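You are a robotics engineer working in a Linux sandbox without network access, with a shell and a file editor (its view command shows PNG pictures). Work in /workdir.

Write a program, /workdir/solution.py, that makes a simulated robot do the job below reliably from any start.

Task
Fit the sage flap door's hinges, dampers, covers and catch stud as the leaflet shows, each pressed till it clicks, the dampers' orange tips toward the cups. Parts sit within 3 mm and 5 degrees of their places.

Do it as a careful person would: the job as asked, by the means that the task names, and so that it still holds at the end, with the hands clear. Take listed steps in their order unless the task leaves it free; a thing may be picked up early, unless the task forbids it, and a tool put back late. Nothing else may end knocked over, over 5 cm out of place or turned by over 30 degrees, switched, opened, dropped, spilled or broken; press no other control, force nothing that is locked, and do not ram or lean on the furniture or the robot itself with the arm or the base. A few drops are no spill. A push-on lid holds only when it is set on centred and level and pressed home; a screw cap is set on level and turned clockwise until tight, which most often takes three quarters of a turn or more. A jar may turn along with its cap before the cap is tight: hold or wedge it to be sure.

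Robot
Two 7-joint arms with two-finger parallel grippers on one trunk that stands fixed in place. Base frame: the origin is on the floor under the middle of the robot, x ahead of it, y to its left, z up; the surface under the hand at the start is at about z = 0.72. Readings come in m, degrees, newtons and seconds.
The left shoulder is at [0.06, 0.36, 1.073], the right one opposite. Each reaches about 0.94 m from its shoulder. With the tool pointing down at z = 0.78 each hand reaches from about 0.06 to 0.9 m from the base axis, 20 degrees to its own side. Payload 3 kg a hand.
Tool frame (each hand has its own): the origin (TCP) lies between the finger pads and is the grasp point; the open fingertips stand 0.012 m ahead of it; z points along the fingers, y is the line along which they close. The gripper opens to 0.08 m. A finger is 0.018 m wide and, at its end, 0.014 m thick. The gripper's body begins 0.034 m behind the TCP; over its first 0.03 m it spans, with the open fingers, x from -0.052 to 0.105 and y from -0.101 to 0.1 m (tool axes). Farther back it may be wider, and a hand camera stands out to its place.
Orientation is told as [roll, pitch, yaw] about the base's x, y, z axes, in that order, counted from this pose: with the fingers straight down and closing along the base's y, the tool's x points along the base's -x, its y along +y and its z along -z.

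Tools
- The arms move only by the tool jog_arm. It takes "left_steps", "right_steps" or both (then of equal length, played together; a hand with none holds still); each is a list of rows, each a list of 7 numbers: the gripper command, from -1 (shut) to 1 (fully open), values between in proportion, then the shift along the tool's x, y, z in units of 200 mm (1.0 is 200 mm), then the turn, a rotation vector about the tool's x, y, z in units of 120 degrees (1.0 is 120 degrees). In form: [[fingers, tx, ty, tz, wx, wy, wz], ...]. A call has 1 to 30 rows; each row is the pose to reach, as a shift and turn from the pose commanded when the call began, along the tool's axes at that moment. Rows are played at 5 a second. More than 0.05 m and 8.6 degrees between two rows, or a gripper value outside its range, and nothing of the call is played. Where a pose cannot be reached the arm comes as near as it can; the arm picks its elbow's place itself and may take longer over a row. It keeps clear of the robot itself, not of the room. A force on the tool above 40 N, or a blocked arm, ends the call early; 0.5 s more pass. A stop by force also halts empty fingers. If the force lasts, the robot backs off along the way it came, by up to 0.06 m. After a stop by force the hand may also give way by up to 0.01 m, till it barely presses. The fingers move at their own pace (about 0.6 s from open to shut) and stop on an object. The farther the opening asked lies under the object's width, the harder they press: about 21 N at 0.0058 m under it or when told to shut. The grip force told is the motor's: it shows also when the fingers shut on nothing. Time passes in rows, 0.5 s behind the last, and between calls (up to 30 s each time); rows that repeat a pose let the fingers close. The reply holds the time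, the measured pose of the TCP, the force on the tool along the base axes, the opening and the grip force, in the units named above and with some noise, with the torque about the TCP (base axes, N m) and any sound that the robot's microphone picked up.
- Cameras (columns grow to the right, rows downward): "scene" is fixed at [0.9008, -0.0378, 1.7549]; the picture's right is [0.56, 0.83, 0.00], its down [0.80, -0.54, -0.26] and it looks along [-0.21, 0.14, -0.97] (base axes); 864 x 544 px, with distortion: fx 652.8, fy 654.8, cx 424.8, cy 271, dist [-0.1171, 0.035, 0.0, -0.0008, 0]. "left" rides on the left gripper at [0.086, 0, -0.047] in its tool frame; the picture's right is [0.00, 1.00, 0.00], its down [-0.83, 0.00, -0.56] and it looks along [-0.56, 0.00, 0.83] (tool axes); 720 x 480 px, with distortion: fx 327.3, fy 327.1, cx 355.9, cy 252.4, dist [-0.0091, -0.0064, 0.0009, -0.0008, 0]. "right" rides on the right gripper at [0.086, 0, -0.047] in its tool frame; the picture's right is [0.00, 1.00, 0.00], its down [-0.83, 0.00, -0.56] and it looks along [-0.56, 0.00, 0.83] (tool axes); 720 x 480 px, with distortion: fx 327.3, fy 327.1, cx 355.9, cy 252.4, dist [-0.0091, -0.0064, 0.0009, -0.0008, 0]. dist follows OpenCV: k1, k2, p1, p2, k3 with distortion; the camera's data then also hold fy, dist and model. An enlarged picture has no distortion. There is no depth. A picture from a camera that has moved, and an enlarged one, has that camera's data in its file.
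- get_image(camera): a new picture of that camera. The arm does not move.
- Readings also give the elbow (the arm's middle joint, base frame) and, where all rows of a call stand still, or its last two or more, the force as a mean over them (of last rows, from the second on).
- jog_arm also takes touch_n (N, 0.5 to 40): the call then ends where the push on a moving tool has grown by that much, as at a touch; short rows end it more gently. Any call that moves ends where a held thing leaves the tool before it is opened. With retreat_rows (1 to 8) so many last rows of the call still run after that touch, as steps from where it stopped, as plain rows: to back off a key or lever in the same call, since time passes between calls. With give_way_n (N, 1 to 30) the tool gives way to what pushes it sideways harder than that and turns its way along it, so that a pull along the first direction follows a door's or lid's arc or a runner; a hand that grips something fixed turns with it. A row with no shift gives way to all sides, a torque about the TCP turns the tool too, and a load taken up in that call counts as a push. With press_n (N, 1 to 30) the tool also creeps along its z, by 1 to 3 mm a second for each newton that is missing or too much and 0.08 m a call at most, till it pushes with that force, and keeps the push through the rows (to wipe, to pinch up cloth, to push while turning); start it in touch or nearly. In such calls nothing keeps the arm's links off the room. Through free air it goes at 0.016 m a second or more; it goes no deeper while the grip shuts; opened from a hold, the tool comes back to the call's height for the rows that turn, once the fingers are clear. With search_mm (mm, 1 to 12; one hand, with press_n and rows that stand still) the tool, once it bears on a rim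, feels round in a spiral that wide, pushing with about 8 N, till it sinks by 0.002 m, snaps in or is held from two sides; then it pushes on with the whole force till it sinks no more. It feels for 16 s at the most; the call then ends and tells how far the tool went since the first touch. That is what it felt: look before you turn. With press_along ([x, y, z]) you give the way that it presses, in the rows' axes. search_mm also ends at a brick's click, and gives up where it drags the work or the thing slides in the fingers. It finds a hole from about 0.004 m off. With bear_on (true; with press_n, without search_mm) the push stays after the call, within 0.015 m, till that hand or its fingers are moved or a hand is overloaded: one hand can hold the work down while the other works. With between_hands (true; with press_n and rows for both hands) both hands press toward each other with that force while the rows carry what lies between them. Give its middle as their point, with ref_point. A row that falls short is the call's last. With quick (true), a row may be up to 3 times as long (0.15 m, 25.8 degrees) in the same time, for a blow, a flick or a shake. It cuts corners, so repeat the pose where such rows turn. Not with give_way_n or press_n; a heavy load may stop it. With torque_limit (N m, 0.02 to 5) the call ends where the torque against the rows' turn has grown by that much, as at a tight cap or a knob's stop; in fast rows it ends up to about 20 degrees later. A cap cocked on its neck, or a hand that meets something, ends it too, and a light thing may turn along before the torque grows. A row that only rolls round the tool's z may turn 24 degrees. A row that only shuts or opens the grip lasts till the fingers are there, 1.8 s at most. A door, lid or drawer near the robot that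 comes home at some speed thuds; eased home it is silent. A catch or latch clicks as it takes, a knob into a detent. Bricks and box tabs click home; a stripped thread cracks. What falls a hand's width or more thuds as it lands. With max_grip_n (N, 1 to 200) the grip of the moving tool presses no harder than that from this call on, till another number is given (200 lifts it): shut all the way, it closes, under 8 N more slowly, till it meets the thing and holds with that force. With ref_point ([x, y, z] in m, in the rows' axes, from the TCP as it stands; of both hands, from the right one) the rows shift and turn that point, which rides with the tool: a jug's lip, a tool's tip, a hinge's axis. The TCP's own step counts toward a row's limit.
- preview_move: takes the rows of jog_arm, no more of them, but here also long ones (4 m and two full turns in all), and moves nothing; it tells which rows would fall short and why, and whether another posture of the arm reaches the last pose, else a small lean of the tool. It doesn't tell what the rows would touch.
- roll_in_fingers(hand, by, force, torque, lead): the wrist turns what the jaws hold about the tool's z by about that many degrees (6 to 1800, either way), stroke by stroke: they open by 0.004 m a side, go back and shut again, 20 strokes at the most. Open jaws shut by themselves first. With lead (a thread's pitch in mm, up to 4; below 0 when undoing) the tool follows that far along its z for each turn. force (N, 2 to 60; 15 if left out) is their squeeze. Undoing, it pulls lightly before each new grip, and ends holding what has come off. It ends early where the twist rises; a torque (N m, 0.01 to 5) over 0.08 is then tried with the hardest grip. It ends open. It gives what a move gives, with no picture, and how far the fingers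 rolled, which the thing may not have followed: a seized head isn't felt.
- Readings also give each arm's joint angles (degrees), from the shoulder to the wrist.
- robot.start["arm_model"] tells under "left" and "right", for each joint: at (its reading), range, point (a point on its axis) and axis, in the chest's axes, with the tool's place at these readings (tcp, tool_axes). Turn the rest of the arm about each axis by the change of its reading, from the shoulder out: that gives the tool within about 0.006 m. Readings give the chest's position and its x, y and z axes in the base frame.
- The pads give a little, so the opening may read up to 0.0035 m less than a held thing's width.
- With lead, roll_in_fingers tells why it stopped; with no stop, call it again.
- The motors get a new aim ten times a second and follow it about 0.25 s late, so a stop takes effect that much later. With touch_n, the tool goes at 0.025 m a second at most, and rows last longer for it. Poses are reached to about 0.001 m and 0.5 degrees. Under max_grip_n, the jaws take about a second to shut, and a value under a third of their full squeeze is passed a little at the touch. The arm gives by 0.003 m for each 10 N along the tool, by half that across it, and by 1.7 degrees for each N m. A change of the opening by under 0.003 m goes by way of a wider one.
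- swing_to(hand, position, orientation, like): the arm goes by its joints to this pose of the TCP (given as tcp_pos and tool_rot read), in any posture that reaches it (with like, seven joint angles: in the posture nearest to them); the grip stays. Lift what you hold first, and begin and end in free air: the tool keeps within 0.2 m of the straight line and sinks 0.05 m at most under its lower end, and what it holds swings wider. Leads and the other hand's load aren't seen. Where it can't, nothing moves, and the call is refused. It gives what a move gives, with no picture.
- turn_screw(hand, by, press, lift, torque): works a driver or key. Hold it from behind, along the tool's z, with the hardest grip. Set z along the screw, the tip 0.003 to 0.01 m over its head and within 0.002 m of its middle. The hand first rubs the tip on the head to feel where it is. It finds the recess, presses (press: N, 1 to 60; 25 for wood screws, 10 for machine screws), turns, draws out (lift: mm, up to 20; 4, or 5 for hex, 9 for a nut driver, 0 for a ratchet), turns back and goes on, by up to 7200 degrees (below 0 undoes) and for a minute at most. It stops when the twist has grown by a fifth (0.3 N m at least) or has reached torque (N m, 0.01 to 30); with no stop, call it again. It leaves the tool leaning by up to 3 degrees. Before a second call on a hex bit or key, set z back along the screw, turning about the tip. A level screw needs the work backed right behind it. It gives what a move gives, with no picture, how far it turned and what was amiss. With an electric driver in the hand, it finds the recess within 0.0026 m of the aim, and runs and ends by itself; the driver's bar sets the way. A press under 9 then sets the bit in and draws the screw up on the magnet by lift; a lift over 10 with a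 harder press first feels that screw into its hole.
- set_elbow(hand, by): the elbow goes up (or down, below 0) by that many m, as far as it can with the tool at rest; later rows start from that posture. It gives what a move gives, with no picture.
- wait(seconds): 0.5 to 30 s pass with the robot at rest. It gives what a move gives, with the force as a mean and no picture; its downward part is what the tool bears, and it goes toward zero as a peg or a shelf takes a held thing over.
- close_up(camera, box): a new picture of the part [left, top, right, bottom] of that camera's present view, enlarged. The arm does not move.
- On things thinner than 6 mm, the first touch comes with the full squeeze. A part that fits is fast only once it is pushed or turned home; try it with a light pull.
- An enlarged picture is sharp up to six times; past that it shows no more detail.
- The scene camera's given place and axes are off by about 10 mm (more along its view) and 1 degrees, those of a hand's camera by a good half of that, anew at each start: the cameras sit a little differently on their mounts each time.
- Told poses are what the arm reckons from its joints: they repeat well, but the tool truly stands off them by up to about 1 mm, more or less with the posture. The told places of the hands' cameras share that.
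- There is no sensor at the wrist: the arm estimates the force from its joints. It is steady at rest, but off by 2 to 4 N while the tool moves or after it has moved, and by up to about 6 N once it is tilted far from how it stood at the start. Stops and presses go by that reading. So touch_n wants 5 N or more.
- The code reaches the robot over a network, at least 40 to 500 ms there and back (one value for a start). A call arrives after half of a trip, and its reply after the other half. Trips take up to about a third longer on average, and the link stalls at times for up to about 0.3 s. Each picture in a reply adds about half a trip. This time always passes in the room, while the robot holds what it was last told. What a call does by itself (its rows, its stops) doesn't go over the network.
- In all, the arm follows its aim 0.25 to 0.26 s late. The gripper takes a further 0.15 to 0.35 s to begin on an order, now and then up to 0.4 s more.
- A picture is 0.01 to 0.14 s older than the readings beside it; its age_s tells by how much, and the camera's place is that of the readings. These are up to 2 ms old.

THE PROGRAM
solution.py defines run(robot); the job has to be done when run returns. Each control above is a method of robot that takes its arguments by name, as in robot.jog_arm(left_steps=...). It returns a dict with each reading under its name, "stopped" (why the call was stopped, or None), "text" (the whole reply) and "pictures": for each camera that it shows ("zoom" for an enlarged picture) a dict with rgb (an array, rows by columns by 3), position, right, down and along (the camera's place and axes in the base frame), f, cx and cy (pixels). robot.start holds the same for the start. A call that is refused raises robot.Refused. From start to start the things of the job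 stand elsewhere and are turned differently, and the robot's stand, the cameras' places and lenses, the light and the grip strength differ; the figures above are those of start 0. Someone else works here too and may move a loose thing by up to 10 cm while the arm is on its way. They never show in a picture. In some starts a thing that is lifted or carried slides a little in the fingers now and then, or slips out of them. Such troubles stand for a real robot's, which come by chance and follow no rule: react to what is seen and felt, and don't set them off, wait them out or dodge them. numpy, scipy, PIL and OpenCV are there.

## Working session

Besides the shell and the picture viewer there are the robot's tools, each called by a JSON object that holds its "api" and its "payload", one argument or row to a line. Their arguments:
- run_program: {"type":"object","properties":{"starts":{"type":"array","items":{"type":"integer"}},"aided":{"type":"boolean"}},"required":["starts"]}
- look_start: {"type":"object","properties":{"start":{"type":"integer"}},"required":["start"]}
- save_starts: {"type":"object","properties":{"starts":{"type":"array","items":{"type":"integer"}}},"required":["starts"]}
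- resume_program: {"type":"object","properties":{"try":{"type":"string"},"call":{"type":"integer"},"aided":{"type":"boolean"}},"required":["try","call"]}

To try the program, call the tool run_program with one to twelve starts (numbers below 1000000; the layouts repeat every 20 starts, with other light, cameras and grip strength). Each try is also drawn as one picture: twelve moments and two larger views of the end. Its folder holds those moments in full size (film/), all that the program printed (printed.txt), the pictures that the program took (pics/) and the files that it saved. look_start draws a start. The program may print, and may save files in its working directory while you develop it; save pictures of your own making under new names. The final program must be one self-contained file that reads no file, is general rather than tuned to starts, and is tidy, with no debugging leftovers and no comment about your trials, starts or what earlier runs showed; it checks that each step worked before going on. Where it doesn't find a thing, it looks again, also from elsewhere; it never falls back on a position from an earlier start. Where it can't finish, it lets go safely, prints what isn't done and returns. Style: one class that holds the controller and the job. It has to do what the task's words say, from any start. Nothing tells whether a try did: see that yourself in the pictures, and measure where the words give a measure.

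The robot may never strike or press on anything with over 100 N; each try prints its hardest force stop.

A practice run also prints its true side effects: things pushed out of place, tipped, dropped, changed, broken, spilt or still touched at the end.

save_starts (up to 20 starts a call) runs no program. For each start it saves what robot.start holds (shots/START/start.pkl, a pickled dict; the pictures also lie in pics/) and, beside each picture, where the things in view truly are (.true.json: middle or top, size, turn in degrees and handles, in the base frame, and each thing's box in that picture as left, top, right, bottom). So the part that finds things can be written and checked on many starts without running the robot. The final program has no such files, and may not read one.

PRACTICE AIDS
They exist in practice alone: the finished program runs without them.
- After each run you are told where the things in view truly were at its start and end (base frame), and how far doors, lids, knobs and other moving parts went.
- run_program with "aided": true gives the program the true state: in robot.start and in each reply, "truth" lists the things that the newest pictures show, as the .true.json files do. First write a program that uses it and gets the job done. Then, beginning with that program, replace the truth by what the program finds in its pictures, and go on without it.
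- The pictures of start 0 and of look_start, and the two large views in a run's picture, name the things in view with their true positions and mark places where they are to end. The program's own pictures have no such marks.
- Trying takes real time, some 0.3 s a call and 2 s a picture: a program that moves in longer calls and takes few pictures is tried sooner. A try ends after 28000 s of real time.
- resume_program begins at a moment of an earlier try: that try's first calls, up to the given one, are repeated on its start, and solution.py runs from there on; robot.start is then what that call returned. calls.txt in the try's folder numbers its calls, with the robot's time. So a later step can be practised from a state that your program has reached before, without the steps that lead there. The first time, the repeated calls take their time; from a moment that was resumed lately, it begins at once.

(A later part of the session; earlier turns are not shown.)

```bash
cd /workdir; cat src/d_arm.py src/e_plan.py
```

```text
# ---------------------------------------------------------------- the arms and their grasps

HANDS = ("left", "right")
OTHER = {"left": "right", "right": "left"}
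SHOULDERS = {"left": np.array([0.06, 0.36, 1.073]), "right": np.array([0.06, -0.36, 1.073])}
SIDE = {"left": 1, "right": -1}
EASY_JOINTS = [10, 0, 0, 135, 0, 47, 15]
DOWN = np.diag([-1.0, 1.0, -1.0, 1.0])


def tool_pose(position, yaw, lean=0.0):
    """Fingers down; a lean above 0 lifts the camera's side."""
    return pose(position, 0, lean, yaw) @ DOWN


def wrist_turn(hand, degrees):
    """The tool's turn against the arm's direction, counted the way that the wrist can make it."""
    return SIDE[hand] * ((SIDE[hand] * degrees + 225) % 360 - 225)


def strain(hand, tools):
    """The cost of reaching tool poses: near 0 where it is easy, infinite where it can't be done."""
    arm = tools[..., :3, 3] - 0.207 * tools[..., :3, 2] - SHOULDERS[hand]
    x, y, z = np.moveaxis(np.einsum("...ij,...i->...j", tools[..., :3, :3], arm), -1, 0)
    stretch = np.hypot(np.hypot(x, y) - 0.088, z)
    turn = np.abs(SIDE[hand] * wrist_turn(hand, np.degrees(np.arctan2(-y, -x))) + 45)
    across = norm(tools[..., :2, 3] - SHOULDERS[hand][:2] * [1, -1], axis=-1)
    cost = (stretch / 2 + np.maximum(stretch - 0.66, 0) / 0.04 + np.maximum(turn - 130, 0) / 40
            + np.maximum(0.42 - across, 0) / 0.1)
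    possible = (stretch < 0.703) & (stretch > 0.24) & (turn < 152) & (across > 0.34)
    return np.where(possible, cost, np.inf)


def meeting_pose(tools):
    """The pose in the air at which a part is handed over, given both hands' poses on it."""
    left_on_top = tools["left"][2, 2] < 0
    poses = np.array([pose((0.47, 0, 1.0), pitch=turn) @ pose(roll=-90 if left_on_top else 90)
                      for turn in range(0, 360, 15)])
    costs = [strain(hand, poses @ tools[hand]) + (poses @ tools[hand])[:, 2, 0] / -10
             for hand in HANDS]
    return poses[np.sum(costs, axis=0).argmin()]


def straight(start, end, step):
    """Poses along the straight way, a step (m) apart at the most."""
    distance, angle = gap(start, end)
    count = int(max(distance / step, angle / 7)) + 1
    return [between(start, end, (k + 1) / count) for k in range(count)]


def swing(hand, start, end, step):
    """Poses along a way round the shoulder on which the wrist stays within its range."""
    def polar(tool):
        x, y, z = tool[:3, 3] - SHOULDERS[hand]
        bearing = np.degrees(np.arctan2(y, x))
        local = pose(yaw=-bearing) @ tool @ DOWN
        lean = unit(np.cross(UP, local[:3, 2])) * np.radians(tilt_of(local))
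        turn = wrist_turn(hand, yaw_of(twist(np.r_[0, 0, 0, -lean]) @ local))
        return np.r_[bearing, np.hypot(x, y), z, turn, lean]

    def tool_at(bearing, radius, z, turn, *lean):
        return (pose(SHOULDERS[hand], yaw=bearing) @ twist([radius, 0, z, *lean])
                @ pose(yaw=turn) @ DOWN)

    ends = polar(start), polar(end)
    ends[1][0] = ends[0][0] + (ends[1][0] - ends[0][0] + 180) % 360 - 180
    fine = [tool_at(*values) for values in np.linspace(*ends, 9)]
    rows = 8 * max(max(np.divide(gap(a, b), (step, step * 175))) for a, b in zip(fine, fine[1:]))
    return [tool_at(*values) for values in np.linspace(*ends, int(rows) + 2)[1:]]


def finger_shape(opening):
    """Both fingers, in the tool's frame."""
    shape, inner = new_shape(), opening / MM / 2
    for side in (-1, 1):
        add_box(shape, (-9.5, 9.5), (side * (inner - 0.6), side * (inner + 15)), (-10, 12.5), edges=False)
        add_box(shape, (-11, 11), (side * inner, side * (inner + 27)), (-34, -8), edges=False)
    return shape


@functools.cache
def hand_points(opening):
    """Points on the underside of the fingers and the gripper's body, in the tool's frame."""
    def lattice(x, y, z, spacing):
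        return list(itertools.product(*(np.linspace(a, b, int(np.ceil((b - a) / spacing)) + 1)
                                        for a, b in (x, y, z))))

    finger = (lattice((-9, 9), (0, 14), (12, 12), 3.5) + lattice((-9, 9), (0, 15), (0, 0), 4)
              + lattice((-10, 10), (0, 20), (-10, -10), 4) + lattice((-11, 11), (0, 27), (-22, -22), 5))
    finger = np.array(finger) * MM + [0, opening / 2, 0]
    body = lattice((-52, 105), (-101, 101), (-34, -34), 7) + lattice((-52, 105), (-101, 101), (-64, -64), 40)
    return np.vstack([finger, finger * [1, -1, 1], np.array(body) * MM])


def new_hold(tool, opening, cost, **more):
    """A place of the tool on a thing, in the thing's frame, with the opening on the way there."""
    return SimpleNamespace(tool=tool, opening=opening, cost=cost,
                           points=apply(tool, hand_points(opening)), **more)


def grasps_of(spots, spins, width, fits=True):
    """Grasps from above; spots hold y and z (mm) of the TCP and a cost. Only those with fits
    leave the part free to be pressed in."""
    return [new_hold(tool_pose(np.array([0, y, z + abs(lean) / 7]) * MM, spin, lean),
                     (width + slack) * MM, cost + abs(lean) / 40 + 0.7 * (slack < 12),
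                     width=width * MM, fits=fits)
            for (y, z, cost), spin, lean, slack
            in itertools.product(spots, spins, (0, 10, -10, 20, -20), (12, 6))]


def grasps_round(centre, spins, width, leans=range(50, 311, 10), depths=(0, 4, 8, 11)):
    """Grasps for a part that doesn't lie the right way up; the TCP stays depth (mm) short of
    the centre."""
    return [new_hold(tool_pose(np.multiply(centre, MM), spin, lean) @ pose(-depth * MM * UP),
                     (width + 12) * MM, depth / 8, width=width * MM, fits=False)
            for spin, lean, depth in itertools.product(spins, leans, depths)]


SIDEWISE, ENDWISE = (90, -90), (0, 180)
GRASPS = {
    "hinge": (grasps_of([(16, 21, 0), (16, 25, 0.6)], SIDEWISE, 17.8)
              + grasps_of([(28, 23, 0.8), (50, 24, 1.2)], SIDEWISE, 17.8, fits=False)
              + grasps_round((0, 0, -6), ENDWISE, 34.6, depths=(4, 8))),
    "damper": (grasps_of([(0, 10, 0), (0, 15, 0.6)], SIDEWISE, 24.3)
               + grasps_of([(-6, 13, 1.5)], ENDWISE, 39.1, fits=False)
               + grasps_round((0, 0, 5), SIDEWISE, 24.3)
               + grasps_round((0, -6, 8), ENDWISE, 39.1, depths=(0, 4, 7))),
    "cover": (grasps_of([(0, 5, 0), (0, 8.5, 0.6)], SIDEWISE, 24.3)
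              + grasps_of([(0, 8.5, 1.5)], ENDWISE, 33, fits=False)
              + grasps_round((0, 0, -2), SIDEWISE, 24.3)
              + grasps_round((0, 0, 1), ENDWISE, 33, depths=(0, 4, 7))),
    "stud": (grasps_of([(0, 14.5, 0)], SAME["stud"], 18)
             + grasps_round((0, 0, 5.5), SIDEWISE, 18, leans=(110, 120, 130, 230, 240, 250))
             + grasps_round((0, 0, -13), SAME["stud"], 7.6, leans=[180], depths=[0]))}

# To slide the door, one hand pinches the wall behind a cup hole and the other forks a corner.
PINCHES = [new_hold(tool_pose((cup + [0, 18.25, 4]) * MM, spin, lean), 0.014, lean / 20, closed=0)
           for cup in CUPS for spin in (0, 180) for lean in (0, 10)]
FORKS = [new_hold(tool_pose(np.array([x * 173.6, y * 83.6, abs(lean) / 7 - 1]) * MM,
                            x * y * 45 + spin, lean), 0.048, abs(lean) / 20, closed=0.038)
         for x in (-1, 1) for y in (-1, 1) for spin in (0, 180) for lean in (0, 15, -15)]


# ---------------------------------------------------------------- planning
# A world holds the poses of door, rack and leaflet, the rims of the bench and of the clutter on
# it, the loose parts, the sites that are done, the door's planned slide, the sightings that a close
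# look refuted and the tool poses at which something failed.

CELL, MAP_CORNER, MAP_SIZE = 1.5 * MM, np.array([0.0, -0.9]), (900, 1200)


def fixtures(world):
    return [(shape, at) for shape, at in ((RACK, world.rack), (LEAFLET, world.leaflet))
            if at is not None]


def door_with(door, sites):
    return [(DOOR, door)] + [(SHAPES[site.kind], door @ site.seat) for site in sites]


def loose_things(parts, *but):
    return [(SHAPES[part.kind], part.at) for part in parts if id(part) not in map(id, but)]


def open_sites(world, kind=None):
    return [site for site in SITES if kind in (None, site.kind)
            and not any(site is done for done in world.done)]


def on_door(world, part):
    x, y, z = apply(inverse(world.door), corners(SHAPES[part.kind], part.at).mean(0))
    return abs(x) < 0.18 and abs(y) < 0.09 and z > 0


def relief_of(world, things):
    """Maps of the height of the fixtures and these things, with wide and narrow margins."""
    heights = np.full(MAP_SIZE, BENCH_Z, np.float32)
    for rim in world.clutter:
        cv2.fillConvexPoly(heights, np.int32((rim - MAP_CORNER) / CELL)[:, ::-1].copy(),
                           BENCH_Z + min(0.09, 2.5 * rectangle(rim)[2]))
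    for shape, at in fixtures(world) + things:
        for piece, (normals, offsets) in zip(shape.corners, shape.solids):
            points, normals = apply(at, piece), normals @ at[:3, :3].T
            cells = np.clip(np.int32(np.rint((points[:, :2] - MAP_CORNER) / CELL)), 0,
                            np.subtract(MAP_SIZE, 1))
            low, high = cells.min(0), cells.max(0) + 1
            mask = cv2.fillConvexPoly(np.zeros(high - low, np.uint8),
                                      cv2.convexHull((cells - low)[:, ::-1].copy()), 1)
            rows, columns = np.nonzero(mask) + low[:, None]
            places = np.c_[rows, columns] * CELL + MAP_CORNER
            top = np.full(len(places), points[:, 2].max())
            for normal, offset in zip(normals, offsets + normals @ at[:3, 3]):
                if normal[2] > 0.5:
                    top = np.minimum(top, (offset - places @ normal[:2]) / normal[2])
            heights[rows, columns] = np.maximum(heights[rows, columns], top)
    wide, narrow = (cv2.dilate(heights, cv2.getStructuringElement(cv2.MORPH_ELLIPSE, (size, size)))
                    for size in (9, 3))
    return SimpleNamespace(wide=wide, narrow=narrow, failures=world.failures)


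def present_relief(world, *but):
    return relief_of(world, door_with(world.door, world.done) + loose_things(world.loose, *but))


def headroom(heights, points):
    """How far each set of points could sink before one of them touches."""
    cells = np.int32((points[..., :2] - MAP_CORNER) / CELL + 0.5)
    under = heights.take(cells[..., 0] * MAP_SIZE[1] + cells[..., 1], mode="clip")
    return (points[..., 2] - under).min(-1)


def hold_costs(relief, holds, at):
    """For each hand and each hold on a thing at that pose, the cost of coming down to it:
    infinite where it is out of reach or something is hit."""
    tools = at @ np.array([hold.tool for hold in holds])
    lean = np.degrees(np.arccos(np.clip(-tools[:, 2, 2], -1, 1)))
    costs = np.array([strain(hand, tools) for hand in HANDS]) + np.maximum(lean - 20, 0) / 10
    costs[:, lean > 43] = np.inf
    viable = np.flatnonzero(costs.min(0) < np.inf)
    if len(viable):
        points = apply(at, np.array([holds[index].points for index in viable]))
        wide, narrow = (headroom(heights, points) > MM for heights in (relief.wide, relief.narrow))
        costs[:, viable] += np.where(narrow, 1.2 * ~wide, np.inf)
    for hand, tool in relief.failures:
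        close = norm(tools[:, :2, 3] - tool[:2, 3], axis=1) < 0.02
        alike = (tools[:, :3, :3] * tool[:3, :3]).sum((1, 2))
        costs[HANDS.index(hand)] += close * ((alike > 2.5) + 2 * (alike > 2.985))
    return costs


def taking_costs(relief, kind, at):
    """For each hand and each grasp, the cost of taking a part; it is high under an overhang."""
    roofed = headroom(relief.wide, rim_points(corners(SHAPES[kind], at), DOOR_Z + 0.015)) < 0
    return hold_costs(relief, GRASPS[kind], at) + 5 * roofed + [g.cost for g in GRASPS[kind]]


def taking_now(world, part, *but):
    return taking_costs(present_relief(world, part, *but), part.kind, part.at)


def only(costs, kind, test):
    """The costs of those grasps alone that pass the test."""
    return np.where([test(grasp) for grasp in GRASPS[kind]], costs, np.inf)


def best_move(relief, kind, taking, at, targets):
    """The cheapest way to bring a part to one of the targets, given the costs of taking it."""
    usable = np.flatnonzero(taking.min(0) < np.inf)
    if not len(usable):
        return SimpleNamespace(cost=np.inf)
    grasps = [GRASPS[kind][index] for index in usable]
    costs = np.array([taking[:, usable] + hold_costs(relief, grasps, target)
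                      + gap(at, target)[1] / 500 for target in targets])
    target, hand, grasp = np.unravel_index(costs.argmin(), costs.shape)
    return SimpleNamespace(cost=costs.min(), hand=HANDS[hand], grasp=grasps[grasp],
                           target=targets[target], index=(hand, usable[grasp]))


def fitting_move(relief, kind, taking, at, seat):
    return best_move(relief, kind, only(taking, kind, lambda grasp: grasp.fits), at,
                     [seat @ pose(yaw=turn) for turn in SAME[kind]])


def lifting_move(world, part, taking):
    """The cheapest way to take a part that lies on its back."""
    from_below = only(taking, part.kind, lambda grasp: grasp.tool[2, 2] > 0.99)
    return best_move(present_relief(world, part), part.kind, from_below, part.at, [part.at])


def taking_over(kind, giver, held):
    """The costs of taking a part from above, crosswise to the fingers of the hand that holds it."""
    costs = np.array([[np.inf if hand == giver else grasp.cost for grasp in GRASPS[kind]]
                      for hand in HANDS])
    return only(costs, kind, lambda grasp: grasp.tool[2, 2] < -0.99
                and abs(grasp.tool[:3, 1] @ held.tool[:3, 1]) < 0.1)


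def dragging_move(world, part):
    """The cheapest way to drag a hemmed-in part by its top to where it can be taken."""
    relief, boards = present_relief(world, part), boards_of(world)
    points, place = corners(SHAPES[part.kind], part.at), part.at[:3, 3]
    top = np.r_[place[:2], points[:, 2].max() + 0.012]
    holds = [new_hold(inverse(part.at) @ tool_pose(top + aside, yaw), 0.004, 100 * norm(aside))
             for aside in disc(0.006, 0.006) for yaw in range(0, 360, 30)]
    rim = rim_points(points, points[:, 2].min() + 0.005)
    best = SimpleNamespace(cost=np.inf)
    for shift in disc(0.032, 0.008):
        way = [shifted(part.at, share * shift) for share in (0, 0.7, 1)]
        if (headroom(relief.narrow, np.linspace(rim, rim + shift, 4)[1:]).min() > 0
                and (board_under(boards, points + shift) == board_under(boards, place[None])).all()
                and depth_in(world.bench, place + shift) > min(0.035, depth_in(world.bench, place))):
            costs = (np.max([hold_costs(relief, holds, at) for at in way], axis=0)
                     + [hold.cost for hold in holds] + 30 * norm(shift)
                     + sum(taking_costs(relief, part.kind, at).min() for at in way[1:]))
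            hand, hold = np.unravel_index(costs.argmin(), costs.shape)
            if costs.min() < best.cost:
                best = SimpleNamespace(cost=costs.min(), hand=HANDS[hand], hold=holds[hold],
                                       shift=shift)
    return best


def next_rest(part):
    """How to set a part down next: upright where the wrist can turn it that far, else tipped so
    that it falls upright, or else onto its back, from which the other hand can take it over."""
    shape, tilt = SHAPES[part.kind], tilt_of(part.at)
    if tilt < (35 if part.kind == "stud" else 60) or tilt > 150:
        return resting(shape, *RESTS[part.kind][0], 0)
    turn = min(55, 180 - tilt) if part.kind == "stud" or tilt > 110 else -55
    axis = unit(np.cross(UP, part.at[:3, 2]))
    tipped = twist(np.r_[0, 0, 0, axis * np.radians(turn)]) @ part.at
    roll, pitch, _ = Rotation.from_matrix(tipped[:3, :3]).as_euler("xyz", degrees=True)
    return resting(shape, roll, pitch, MM)


def spare_spots(world, part, lying, keep_clear):
    """Costs and poses, in the door's frame, of the free spots on the door, the cheapest first."""
    shape, back = SHAPES[part.kind], inverse(world.door)
    things = ([(other, back @ at) for other, at in loose_things(world.loose, part)]
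              + door_with(np.eye(4), SITES)[1:])
    taken = KDTree(np.vstack([rim_points(corners(*thing)) for thing in things]))
    top = corners(shape, lying)[:, 2].max() + 4 * MM
    hands = KDTree([point[:2] for point in keep_clear if point[2] < top] + [(1, 1)])
    upright = tilt_of(lying) < 25
    limits = np.array([0.172, 0.082]) - (0 if upright else 0.015)
    spots = []
    for yaw in range(0, 1 if part.kind == "stud" and upright else 360, 45):
        rim = rim_points(corners(shape, turned(lying, yaw)))
        for shift in itertools.product(np.linspace(-0.15, 0.15, 21), np.linspace(-0.06, 0.06, 9)):
            points = rim + shift
            if (np.abs(points) < limits).all() and hands.query(points)[0].min() > 0.015:
                spot, room = shifted(turned(lying, yaw), [*shift, 0]), taken.query(points)[0].min()
                if room > 0.022:
                    spots.append((4 * gap(world.door @ spot, part.at)[0] + 40 * max(0, 0.04 - room)
                                  + upright * min(yaw, 360 - yaw) / 400, spot))
    return sorted(spots, key=lambda entry: entry[0])


def spare_move(world, part, taking):
    """The cheapest move of a part to a free spot on the door, from which it can be fitted later."""
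    slide, kind, lying = world.slide, part.kind, next_rest(part)
    door = slide.goal if slide else world.door
    keep_clear = np.vstack([hold.points for hold in slide.holds.values()]) if slide else ()
    relief, later = present_relief(world, part), relief_of(world, door_with(door, world.done))
    best, tried = SimpleNamespace(cost=np.inf), 0
    for cost, spot in spare_spots(world, part, lying, keep_clear):
        move = best_move(relief, kind, taking, part.at, [world.door @ spot])
        move.cost += cost
        if move.cost < best.cost and tilt_of(lying) < 25:
            again = taking_costs(later, kind, door @ spot)
            then = [fitting_move(later, kind, again, door @ spot, door @ site.seat).cost
                    for site in open_sites(world, kind)]
            move.cost += min(then) / 2 + np.minimum(then, 10).mean() / 2
        best = min(best, move, key=lambda entry: entry.cost)
        tried += best.cost < np.inf
        if tried > 150:
            break
    return best


def site_reach(doors, site):
    """The tool's poses for fitting a site and each hand's costs for them, for poses of the door."""
    grasps = [grasp for grasp in GRASPS[site.kind] if grasp.fits and grasp.cost <= 0.5]
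    tools = [doors @ (site.seat @ grasp.tool) for grasp in grasps]
    return tools, np.array([[grasp.cost + strain(hand, tool) for grasp, tool in zip(grasps, tools)]
                            for hand in HANDS])


def site_strain(doors, sites):
    """The cost of reaching the hardest of the sites, for each pose of the door."""
    return np.max([site_reach(doors, site)[1].min((0, 1)) for site in sites], axis=0)


def door_room(doors, points):
    """How far the nearest of the points lies outside the door's rim, for each pose of the door."""
    room = np.inf
    for some in np.array_split(points, len(points) // 20 + 1):
        local = (some - doors[..., None, :2, 3]) @ doors[..., :2, :2]
        room = np.minimum(room, (np.abs(local) - (0.18, 0.09)).max(-1).min(-1))
    return room


def rim_points(points, *height):
    """Points along the rim of these as seen from above; in space if a height is given."""
    rim = [np.r_[corner, height] for corner in cv2.convexHull(np.float32(points[:, :2]))[:, 0]]
    return np.vstack([np.linspace(a, b, int(norm(b - a) / 0.01) + 2)
                      for a, b in zip(rim, np.roll(rim, -1, 0))])


def door_way(start, goal):
    farthest = norm(corners(DOOR, goal) - corners(DOOR, start), axis=1).max()
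    return np.array([between(start, goal, share) for share in np.linspace(0, 1, int(farthest / 0.012) + 3)])


def door_holds(relief, way):
    """The cheapest pair of holds, one for each hand, that can slide the door along the way."""
    holds = PINCHES + FORKS
    costs = np.max([hold_costs(relief, holds, door) for door in way[[0, len(way) // 2, -1]]], axis=0)
    pairs = []
    for (i, left), (k, right) in itertools.product(enumerate(holds), repeat=2):
        cost = costs[0, i] + costs[1, k] + left.cost + right.cost
        apart = way[0, :3, :3] @ (left.tool - right.tool)[:3, 3]
        if cost < np.inf and left.closed != right.closed and apart[1] > 0 and norm(apart) > 0.28:
            pairs.append((cost, dict(left=left, right=right)))
    return min(pairs, key=lambda pair: pair[0])[1] if pairs else None


def door_move(world):
    """The cheapest slide of the door that brings all open sites within reach, or None."""
    steps = np.arange(-0.16, 0.161, 0.008)
    doors = np.repeat([turned(world.door, turn) for turn in range(-28, 29, 4)], len(steps) ** 2, 0)
    doors[:, :2, 3] += np.tile(list(itertools.product(steps, steps)), (len(doors) // len(steps) ** 2, 1))
    fixed = np.vstack([rim_points(rim) for rim in
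                       [corners(*thing) for thing in fixtures(world)] + world.clutter])
    margin = min(0.008, door_room(world.door, fixed) - MM)
    doors = doors[door_room(doors, fixed) > 0.008]
    costs = site_strain(pose((0.006, 0, 0)) @ doors, open_sites(world))
    doors, costs = doors[costs < 1.7], costs[costs < 1.7]
    rim = corners(DOOR, np.eye(4))[4:8]
    costs += 10 * norm(np.einsum("nij,kj->nki", (doors - world.door)[:, :3], np.c_[rim, [1] * 4]),
                                 axis=2).mean(1)
    for part in world.loose:
        if not on_door(world, part):
            close = door_room(doors, corners(SHAPES[part.kind], part.at)[:, :2]) < 0.025
            costs += close * (0.4 if part.kind in ("damper", "cover") else 0.8)
    relief = relief_of(world, door_with(world.door, world.done)[1:])
    for index in np.argsort(costs)[:600]:
        goal = doors[index]
        borne = [depth_in(world.bench, point)
                 for point in apply(goal, [(0, 0, 0), STUD_HOLE * MM, *np.multiply(CUPS, MM)])]
        way = door_way(world.door, goal)
        if borne[0] > 0.07 and min(borne) > 0.025 and door_room(way, fixed).min() > margin:
            holds = door_holds(relief, way)
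            if holds:
                return SimpleNamespace(goal=goal, way=way, holds=holds)
    return None


def in_the_way(world, part):
    """Whether a loose part hinders the door's slide, or would be hard to take when its turn comes."""
    slide, at = world.slide, part.at
    door = slide.goal if slide else world.door
    if slide:
        alone = relief_of(world, loose_things([part])).wide
        alone[alone == relief_of(world, []).wide] = 0
        riding = on_door(world, part)
        if any(headroom(alone, apply(pose_, hold.points)) < MM
               for hold in slide.holds.values() for pose_ in slide.way[:1 if riding else None]):
            return True
        if riding:
            at = door @ inverse(world.door) @ at
        else:
            room = door_room(slide.way, rim_points(corners(SHAPES[part.kind], at)))
            if room.min() < min(0.008, room[0] - MM):
                return True
    last = max(index for index, site in enumerate(SITES) if site.kind == part.kind)
    bare, later = (taking_costs(relief_of(world, door_with(door, sites)), part.kind, at).min()
                   for sites in (world.done, SITES[:last + 1]))
    seats = KDTree(np.vstack([rim_points(corners(*thing))
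                              for thing in door_with(door, open_sites(world))[1:]]))
    on_seat = on_door(world, part) and seats.query(rim_points(corners(SHAPES[part.kind], at)))[0].min() < 0.012
    return on_seat or later == np.inf or later > bare + 2.5
```

```bash
cd /workdir; cat src/f_job.py
```

```text
# ---------------------------------------------------------------- the controller and the job

CAMERAS = ("scene", *HANDS)
BACK = pose(-0.06 * UP)


def require(condition, trouble):
    if not condition:
        raise RuntimeError(trouble)


class DoorFitter:
    """Drives the robot through the job. A step that goes wrong raises RuntimeError; the work then
    goes on from a new survey of the bench."""

    def __init__(self, robot):
        self.robot, self.readings = robot, robot.start
        self.troubles = (RuntimeError, ValueError, IndexError, cv2.error, robot.Refused)
        self.lenses = robot.start["pictures"]
        self.mounts = {name: inverse(self.carrier(name)) @ camera_of(self.lenses[name])
                       for name in CAMERAS}
        self.corrections = {name: np.eye(4) for name in CAMERAS}
        self.openings = {hand: 0.08 for hand in HANDS}
        self.sounds = collections.Counter()
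        self.load, self.aim = None, ("left", self.tool("left"))
        self.world = SimpleNamespace(door=None, rack=None, leaflet=None, bench=None, clutter=[],
                                     loose=[], done=[], slide=None, refuted=[], failures=[])

    # ------------------------------------------------------------ moving

    def tool(self, hand):
        return pose(self.readings[f"{hand}_tcp_pos"], *self.readings[f"{hand}_tool_rot"]) @ DOWN

    def width(self, hand):
        return self.readings[f"{hand}_width"]

    def push(self, hand):
        """The upward force on a hand."""
        return self.readings.get(f"{hand}_mean force", self.readings[f"{hand}_contact_force"])[2]

    def play(self, ways, **options):
        """One call that leads the hands through their poses; tells whether it ran to its end."""
        steps = {}
        for hand, way in ways.items():
            changes = [untwist(inverse(self.tool(hand)) @ tool) for tool in way]
            steps[f"{hand}_steps"] = [[float(value) for value in (
                self.openings[hand] / 0.04 - 1, *change[:3] / 0.2, *np.degrees(change[3:]) / 120)]
                for change in changes]
        self.readings = self.robot.jog_arm(**steps, **options)
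        heard = [line for line in self.readings["text"].splitlines() if line.startswith("heard")]
        self.sounds.update(sound for line in heard for sound in ("snap", "pop") if sound in line)
        if self.load and self.width(self.load.hand) < self.load.grasp.width - 0.005:
            kind, self.load = self.load.part.kind, None
            raise RuntimeError(f"the {kind} slipped out of the fingers")
        return not self.readings["stopped"]

    def follow(self, hand, way):
        """Leads a hand along a way through free air, and lets it settle."""
        for leg in np.array_split(way + way[-1:], len(way) // 16 + 1):
            require(self.play({hand: leg}), f"a move was stopped: {self.readings['stopped']}")
            if not near(self.tool(hand), leg[-1], 0.008, 1.5):
                self.play({hand: straight(self.tool(hand), leg[-1], 0.02)[:16]})
            require(near(self.tool(hand), leg[-1], 0.008, 1.5), "a move fell short")

    def move(self, hand, goal, step=0.02):
        self.follow(hand, straight(self.tool(hand), goal, step))

    def rise(self, hand, by):
        self.move(hand, shifted(self.tool(hand), by * UP), 0.012)

    def feel_down(self, hand, goal, force):
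        """Comes down till it touches; gives the height that is left."""
        self.play({hand: straight(self.tool(hand), goal, 0.004)[:30]}, touch_n=force)
        return self.tool(hand)[2, 3] - goal[2, 3]

    def set_fingers(self, hand, opening):
        self.openings[hand] = opening
        self.play({hand: [self.tool(hand)] * 3})

    def travel(self, hand, goal):
        """Goes to the goal over all that is known to stand on the way."""
        start, points = self.tool(hand), hand_points(self.width(hand))
        level = min(0.95, max(start[2, 3], goal[2, 3]))
        if self.world.bench is not None:
            if self.load and self.load.hand == hand:
                points = np.vstack([points, corners(self.load.shape, self.load.held)])
            heights = present_relief(self.world).wide
            level = max([level] + [tool[2, 3] + 0.012 - headroom(heights, apply(tool, points))
                                   for tool in swing(hand, start, goal, 0.008)])
        self.aim = hand, goal
        ends = [shifted(tool, max(0, level - tool[2, 3]) * UP) for tool in (start, goal)]
        if ends[0][2, 3] > start[2, 3] + 0.003:
            self.move(hand, ends[0])
        self.follow(hand, swing(hand, self.tool(hand), ends[1], 0.04))
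        if ends[1][2, 3] > goal[2, 3] + MM:
            self.move(hand, goal)

    def park(self, *hands):
        """Takes hands aside, out of each other's way and out of the scene camera's view, and
        brings their arms back to an easy posture."""
        for hand in hands:
            place, yaw = [0.25, 0.72 * SIDE[hand], 1.05], 45 * SIDE[hand]
            if not near(self.tool(hand), tool_pose(place, yaw), 0.02, 5):
                self.travel(hand, tool_pose(place, yaw))
                with contextlib.suppress(self.robot.Refused):
                    self.readings = self.robot.swing_to(hand=hand, position=place, like=EASY_JOINTS,
                                                        orientation=[0, 0, yaw])

    def hover(self, hand, tool, height):
        """Brings one empty hand over a tool pose, with its fingers out of its camera's way."""
        self.park(OTHER[hand])
        self.openings[hand] = 0.06
        with contextlib.suppress(self.robot.Refused):
            self.readings = self.robot.set_elbow(hand=hand, by=0.2)
        self.travel(hand, shifted(tool, height * UP))

    def stand_back(self, camera):
        """Gives a camera a free view of the bench from high above."""
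        if camera in HANDS:
            self.hover(camera, tool_pose((0.5, 0.15 * SIDE[camera], 1.2), 180, 25), 0)
        else:
            self.park(*HANDS)

    # ------------------------------------------------------------ looking

    def carrier(self, camera):
        return self.tool(camera) if camera in HANDS else np.eye(4)

    def view_of(self, camera, picture):
        cover = [(finger_shape(self.width(camera)), self.tool(camera))] if camera in HANDS else []
        return new_view(picture["rgb"], picture["f"], (picture["cx"], picture["cy"]),
                        self.carrier(camera) @ self.mounts[camera] @ self.corrections[camera], cover)

    def zoom(self, camera, box):
        reply = self.robot.close_up(camera=camera, box=[int(value) for value in box])
        return self.view_of(camera, reply["pictures"]["zoom"])

    def look(self, camera, points=None, margin=0.0):
        """An enlarged view of these points and a margin (m) round them, else the whole view."""
        whole = self.view_of(camera, self.lenses[camera])
        part = whole if points is None else crop(whole, points, margin)
        corner = np.rint(whole.centre - part.centre)
        return self.zoom(camera, [*corner, *(corner + part.size)])

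    def plans(self, camera):
        """A coarse and a fine plan view of the bench round the door, joined from enlarged views."""
        self.stand_back(camera)
        height, width = self.lenses[camera]["rgb"].shape[:2]
        tile = [width / 3, (0.72 if camera in HANDS else 1) * height / 3]
        views = [self.zoom(camera, np.multiply([i, k, i + 1, k + 1], tile * 2))
                 for i in range(3) for k in range(3)]
        middle = np.r_[self.world.door[:2, 3], BENCH_Z]
        return [plan_view(views, middle, 0.56, grain) for grain in (1.4 * MM, 0.7 * MM)]

    def calibrate_hand(self, hand, door):
        """Finds how a hand's camera sits, from views of the door; gives the door's pose."""
        out = (door[:3, 3] - SHOULDERS[hand])[:2]
        spot = [*(SHOULDERS[hand][:2] + unit(out) * min(norm(out), 0.68)), DOOR_Z]
        bearing, views, seen = np.degrees(np.arctan2(out[1], out[0])), [], []
        for turn, lean in ((85, 0), (0, -12), (-90, 10), (-175, 12)):
            self.hover(hand, tool_pose(spot, bearing + SIDE[hand] * turn, lean), 0.15)
            view = self.look(hand)
            mark, at = find_door_near(view, door)
            if mark > 0.4:
                views.append(view)
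                seen.append(at)
        require(len(views) >= 3, f"the {hand} hand's camera doesn't find the door")
        self.corrections[hand], door = calibrated(views, seen, door, DOOR)
        require(sum(agreement(view, DOOR, door, MM) > 0.35 for view in views) >= 3,
                f"the {hand} hand's views of the door don't agree")
        return door

    def calibrate(self):
        """Finds the door and, with its help, how each camera sits."""
        self.corrections = {name: np.eye(4) for name in CAMERAS}
        for camera in CAMERAS:
            self.stand_back(camera)
            view = self.look(camera)
            door = find_door(view, [])
            if door is not None:
                break
        require(door is not None, "the door isn't found")
        door = laid_flat(view, door)
        left = self.calibrate_hand("left", door)
        self.stand_back("scene")
        view = self.look("scene", corners(DOOR, left), 0.07)
        seen = find_door(view, [])
        right = self.calibrate_hand("right", door)
        require(near(left, right, 0.008, 2), "the door has moved")
        self.world.door = between(left, right, 0.5)
        if seen is not None:
            self.corrections["scene"] = (inverse(view.pose) @ self.world.door @ inverse(seen)
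                                         @ view.pose)

    def survey(self):
        """Finds the door and all that lies round it. What one camera doesn't show clearly is sought
        with the next."""
        world, door, found = self.world, None, []
        for camera in CAMERAS:
            coarse, fine = self.plans(camera)
            if door is None:
                door = find_door(fine, world.done)
                if door is None:
                    continue
                world.door, world.slide, world.clutter = laid_flat(fine, door), None, []
            tint = door_tint(fine, world.door)
            find_fixtures(coarse, colours(coarse, tint), world)
            parts, clutter = find_parts(fine, colours(fine, tint), world)
            found += parts
            world.loose, world.clutter = likeliest(world, found), world.clutter or clutter
            if sum(part.mark > 0.3 for part in world.loose) == len(open_sites(world)):
                break
        require(door is not None, "the door isn't found")

    def sight_door(self, view, spot):
        """Measures the door round a spot, given in its frame, in a close view."""
        mark, at = locate(view, merged(door_with(inverse(spot), self.world.done)),
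                          [self.world.door @ spot], disc(0.009, 1.5 * MM),
                          firmness((3, 3, 0.7), (0.4, 0.4, 0.7)))
        require(mark > 0.35, "the door isn't where it was")
        self.world.door = at @ inverse(spot)

    def sight_part(self, hand, part):
        """Measures a loose part under a hand; in doubt it tries every way that the part can lie."""
        world, shape = self.world, SHAPES[part.kind]
        view = self.look(hand, corners(shape, part.at), 0.02)
        view.cover += fixtures(world) + door_with(world.door, world.done)
        shifts, firm = disc(0.012, 1.5 * MM), firmness((3, 3, 2), (2, 2, 4))
        mark, at = locate(view, shape, [turned(part.at, turn) for turn in (0, -6, 6)], shifts, firm)
        if mark < 0.48 or part.kind == "stud":
            mark, at = locate(view, shape, [at] + ways_to_lie(world, part), shifts, firm)
        if mark < 0.42:
            world.refuted.append((part.kind, part.at))
            raise RuntimeError(f"the {part.kind} isn't where it was seen")
        part.at = unspun(part.kind, at)

    def sight_load(self, more=np.zeros((0, 3))):
        """Measures how the held part sits in the fingers, in a view that shows more points too."""
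        load, tool = self.load, self.tool(self.load.hand)
        view = self.look(load.hand, np.vstack([corners(load.shape, tool @ load.held), more]), 0.012)
        starts = [tool @ pose(pitch=slip) @ load.held for slip in (0, -6, 6, -12, 12, -18, 18)]
        mark, at = locate(view, load.shape, starts, disc(0.009, 1.5 * MM, *tool[:3, [0, 2]].T),
                          firmness((3, 1.2, 3), (1.5, 5, 1.5), tool))
        require(mark > 0.35, f"the {load.part.kind} isn't seen in the fingers")
        load.held = inverse(tool) @ at
        view.cover.append((load.shape, at))
        return view

    def sits_home(self, hand, site):
        """Whether the part at a site under a hand sits in its place."""
        world, shape, seat = self.world, SHAPES[site.kind], self.world.door @ site.seat
        view = self.look(hand, corners(shape, seat), 0.015)
        view.cover += door_with(world.door, [other for other in world.done if other is not site])
        mark, at = best_fit(view, shape, [seat, shifted(seat, 4 * MM * UP)],
                            firmness((2, 2, 2), (2, 2, 2)))
        return mark > 0.3 and near(seat, at, 0.003, 5)

    # ------------------------------------------------------------ handling parts

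    def approach(self, part, plan):
        """Brings a hand over a part and measures it. Gives the move that plan makes of the costs
        of taking it, or None if the closer look rules that out."""
        move = plan(taking_now(self.world, part))
        require(move.cost < np.inf, f"there is no way to move the {part.kind}")
        for _ in range(4):
            hand = move.hand
            self.hover(hand, part.at @ move.grasp.tool, 0.05)
            self.sight_part(hand, part)
            taking = taking_now(self.world, part)
            taking[move.index] -= 0.6
            move = plan(taking)
            if move.cost == np.inf:
                return None
            over = shifted(part.at @ move.grasp.tool, 0.05 * UP)
            if move.hand == hand and near(self.tool(hand), over, 0.025, 25):
                return move
        raise RuntimeError(f"no grasp of the {part.kind} holds up")

    def grip(self, part, move, at):
        """Shuts the fingers on a part that is at that pose."""
        self.set_fingers(move.hand, 0)
        require(-0.0035 < self.width(move.hand) - move.grasp.width < 0.002,
                f"the {part.kind} isn't gripped")
        self.load = SimpleNamespace(hand=move.hand, part=part, shape=SHAPES[part.kind],
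                                    grasp=move.grasp, held=inverse(self.tool(move.hand)) @ at)

    def take(self, part, move):
        hand, tool = move.hand, part.at @ move.grasp.tool
        self.openings[hand] = move.grasp.opening
        self.move(hand, shifted(tool, 0.035 * UP))
        require(self.feel_down(hand, tool, 8) < 0.003,
                f"the fingers met something at the {part.kind}")
        self.grip(part, move, part.at)
        self.world.loose = [other for other in self.world.loose if other is not part]
        self.rise(hand, 0.025)

    def let_go(self):
        load, self.load = self.load, None
        self.set_fingers(load.hand, load.grasp.opening)
        self.rise(load.hand, 0.04)

    def hand_room(self, tool):
        """How far the loaded hand could sink from that pose before it touches anything."""
        return headroom(present_relief(self.world).narrow,
                        apply(tool, hand_points(self.load.grasp.width + 0.006)))

    def put_down(self, at):
        """Sets the held part down at that pose."""
        load = self.load
        self.travel(load.hand, shifted(at @ load.grasp.tool, 0.03 * UP))
        with contextlib.suppress(RuntimeError):
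            self.sight_load()
        tool = at @ inverse(load.held)
        tool = shifted(tool, max(0, -self.hand_room(tool)) * UP)
        self.move(load.hand, shifted(tool, 0.015 * UP))
        self.feel_down(load.hand, shifted(tool, -0.002 * UP), 6)
        load.part.at, load.part.set_aside = at, True
        self.world.loose.append(load.part)
        self.let_go()

    def hand_over(self):
        """Passes a part that is held from below to the other hand, which takes it from above.
        Gives that hand's move to a free spot."""
        load = self.load
        move = spare_move(self.world, load.part, taking_over(load.part.kind, load.hand, load.grasp))
        require(move.cost < np.inf, f"there is no free spot for the {load.part.kind}")
        at = meeting_pose({load.hand: load.grasp.tool, move.hand: move.grasp.tool})
        self.travel(load.hand, at @ inverse(load.held))
        with contextlib.suppress(RuntimeError):
            self.sight_load()
        at = self.tool(load.hand) @ load.held
        self.openings[move.hand] = move.grasp.opening
        self.travel(move.hand, at @ move.grasp.tool @ BACK)
        self.move(move.hand, at @ move.grasp.tool, 0.008)
        self.grip(load.part, move, at)
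        load.part.at = move.target
        self.back_off(load.hand)
        self.park(load.hand)
        return move

    def back_off(self, hand):
        """Opens a hand a little and draws it back along its fingers."""
        self.set_fingers(hand, min(0.08, self.width(hand) + 0.01))
        self.move(hand, self.tool(hand) @ BACK, 0.012)

    def set_aside(self, part):
        """Moves a part to a free spot on the door, and rights it as far as one move can."""
        def plan(taking):
            if tilt_of(part.at) > 150:
                return lifting_move(self.world, part, taking)
            return spare_move(self.world, part, taking)

        move = self.approach(part, plan)
        if move:
            self.take(part, move)
            if tilt_of(part.at) > 150:
                move = self.hand_over()
            self.put_down(move.target)
            if tilt_of(move.target) > 25:
                self.survey()

    def drag(self, part):
        """Drags a part that the fingers can't get round to where there is room for them."""
        move = dragging_move(self.world, part)
        require(move.cost < np.inf, f"the {part.kind} can't be taken")
        self.hover(move.hand, part.at @ move.hold.tool, 0.05)
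        self.sight_part(move.hand, part)
        self.openings[move.hand] = move.hold.opening
        for height in (0.015, 0.003):
            self.move(move.hand, shifted(part.at @ move.hold.tool, height * UP), 0.006)
        tool = self.tool(move.hand)
        way = [tool] * 5 + straight(tool, shifted(tool, move.shift), 0.002)
        self.play({move.hand: way}, press_n=4)
        self.rise(move.hand, 0.03)
        self.survey()

    def line_up(self, seat):
        """Brings the held part right over its seat (door's frame); gives the tool's pose for when
        it is home."""
        world, load = self.world, self.load
        home = world.door @ seat @ inverse(load.held)
        for height in (0.035, 0.022, 0.022, 0.022):
            self.travel(load.hand, shifted(home, height * UP))
            self.sight_door(self.sight_load(apply(world.door @ seat, disc(0.032, 0.008))), seat)
            expected, home = home, world.door @ seat @ inverse(load.held)
            require(self.hand_room(home) > -1.5 * MM,
                    f"the {load.part.kind} has shifted too far in the fingers")
            if height < 0.03 and near(expected, home, 2 * MM, 4):
                break
        self.move(load.hand, shifted(home, 0.016 * UP))
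        return home

    def press_home(self, home):
        """Presses the held part down till it clicks; tells whether it did. A part that is caught
        on a rim first feels round for its way in."""
        hand, clicks, rest = self.load.hand, self.sounds["snap"], self.push(self.load.hand)
        self.feel_down(hand, shifted(home, -0.002 * UP), 7)
        for force in (10, 16, 24):
            tool = self.tool(hand)
            caught = tool[2, 3] > home[2, 3] + 0.005
            if self.sounds["snap"] > clicks or caught and force > 16:
                break
            search = dict(search_mm=3) if caught and force == 16 else {}
            self.play({hand: [tool] * 6}, press_n=force, press_along=(-tool[2, :3]).tolist(), **search)
        ease = np.clip((self.push(hand) - rest - 2) * 0.5 * MM, 0, 0.012)
        self.play({hand: [shifted(self.tool(hand), ease * UP)]})
        return self.sounds["snap"] > clicks

    def fit_part(self, part, site):
        world = self.world
        move = self.approach(part, lambda taking: fitting_move(
            present_relief(world, part), part.kind, taking, part.at, world.door @ site.seat))
        if not move:
            return
        self.take(part, move)
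        seat = inverse(world.door) @ move.target
        for _ in range(3):
            if self.press_home(self.line_up(seat)):
                break
            self.rise(move.hand, 0.025)
        else:
            raise RuntimeError(f"{site.name} doesn't click")
        self.let_go()
        require(self.sits_home(move.hand, site), f"{site.name} isn't in its place")
        world.done.append(site)

    def slide_door(self):
        """Slides the door with both hands, as planned."""
        world, slide = self.world, self.world.slide
        self.park(*HANDS)
        for hand, hold in slide.holds.items():
            self.openings[hand] = 0.06
            self.travel(hand, shifted(world.door @ hold.tool, 0.06 * UP))
            spot = pose([*hold.tool[:2, 3], 0])
            self.sight_door(self.look(hand, apply(world.door @ spot, disc(0.06, 0.02))), spot)
            tool = world.door @ hold.tool
            self.openings[hand] = hold.opening
            self.move(hand, shifted(tool, 0.025 * UP))
            require(self.feel_down(hand, tool, 8) < 0.003, "the fingers met something at the door")
            self.set_fingers(hand, hold.closed)
        way = door_way(world.door, slide.goal)[1:31] @ inverse(world.door)
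        self.play({hand: way @ self.tool(hand) for hand in HANDS})
        for hand, hold in slide.holds.items():
            self.set_fingers(hand, hold.opening)
        for hand in HANDS:
            self.rise(hand, 0.05)
        world.door = slide.goal
        self.survey()

    def inspect(self):
        """Looks at all the fitted parts, and opens the sites of those that have come off."""
        world = self.world
        for site in world.done[::-1]:
            tools, costs = site_reach(world.door, site)
            hand, grasp = np.unravel_index(costs.argmin(), costs.shape)
            self.hover(HANDS[hand], tools[grasp], 0.045)
            around = apply(world.door @ site.seat, disc(0.05, 0.01))
            self.sight_door(self.look(HANDS[hand], around), site.seat)
            if not self.sits_home(HANDS[hand], site):
                world.done = [other for other in world.done if other is not site]
        self.sounds["pop"] = 0
        self.survey()

    # ------------------------------------------------------------ the job

    def advance(self):
        """Does the next thing that the job needs."""
        world = self.world
        if not world.slide and site_strain(world.door, open_sites(world)) == np.inf:
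            world.slide = door_move(world)
            require(world.slide, "the door can't be brought within reach")
        movable = [part for part in world.loose if taking_now(world, part).min() < np.inf]
        for part in movable:
            if not part.set_aside and in_the_way(world, part):
                return self.set_aside(part)
        if world.slide:
            return self.slide_door()
        kind = open_sites(world)[0].kind
        options = [(fitting_move(present_relief(world, part), kind, taking_now(world, part), part.at,
                                 world.door @ site.seat).cost, part, site)
                   for part in world.loose if part.kind == kind for site in open_sites(world, kind)]
        require(options, f"no {kind} is found")
        cost, part, site = min(options, key=lambda option: option[0])
        if cost < np.inf:
            return self.fit_part(part, site)
        for other in sorted(movable, key=lambda other: other is not part):
            if taking_now(world, part, other).min() < np.inf:
                require(not other.set_aside, f"the {kind} can't be brought to its place")
                return self.set_aside(other)
        return self.drag(part)

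    def recover(self):
        """Gets the empty hands clear and puts back what is held."""
        self.world.failures.append(self.aim)
        for hand in HANDS:
            with contextlib.suppress(*self.troubles):
                if self.tool(hand)[2, 3] < 1.03 and not (self.load and self.load.hand == hand):
                    self.back_off(hand)
        if self.load:
            with contextlib.suppress(*self.troubles):
                self.park(OTHER[self.load.hand])
                self.put_down(self.load.part.at)
        if self.load:
            with contextlib.suppress(*self.troubles):
                self.feel_down(self.load.hand, shifted(self.tool(self.load.hand), -0.11 * UP), 6)
                self.let_go()

    def work(self):
        for _ in range(14):
            try:
                if self.world.door is None:
                    self.calibrate()
                self.survey()
                for _ in range(30):
                    if self.sounds["pop"]:
                        self.inspect()
                    if open_sites(self.world):
                        self.advance()
            except self.troubles as trouble:
                print(f"Setback: {trouble}.")
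                self.recover()
            if not open_sites(self.world):
                break
        with contextlib.suppress(*self.troubles):
            self.park(*HANDS)
        left = ", ".join(site.name for site in open_sites(self.world))
        print(f"Not done: {left}." if left else "All parts are fitted.")


def run(robot):
    DoorFitter(robot).work()
```

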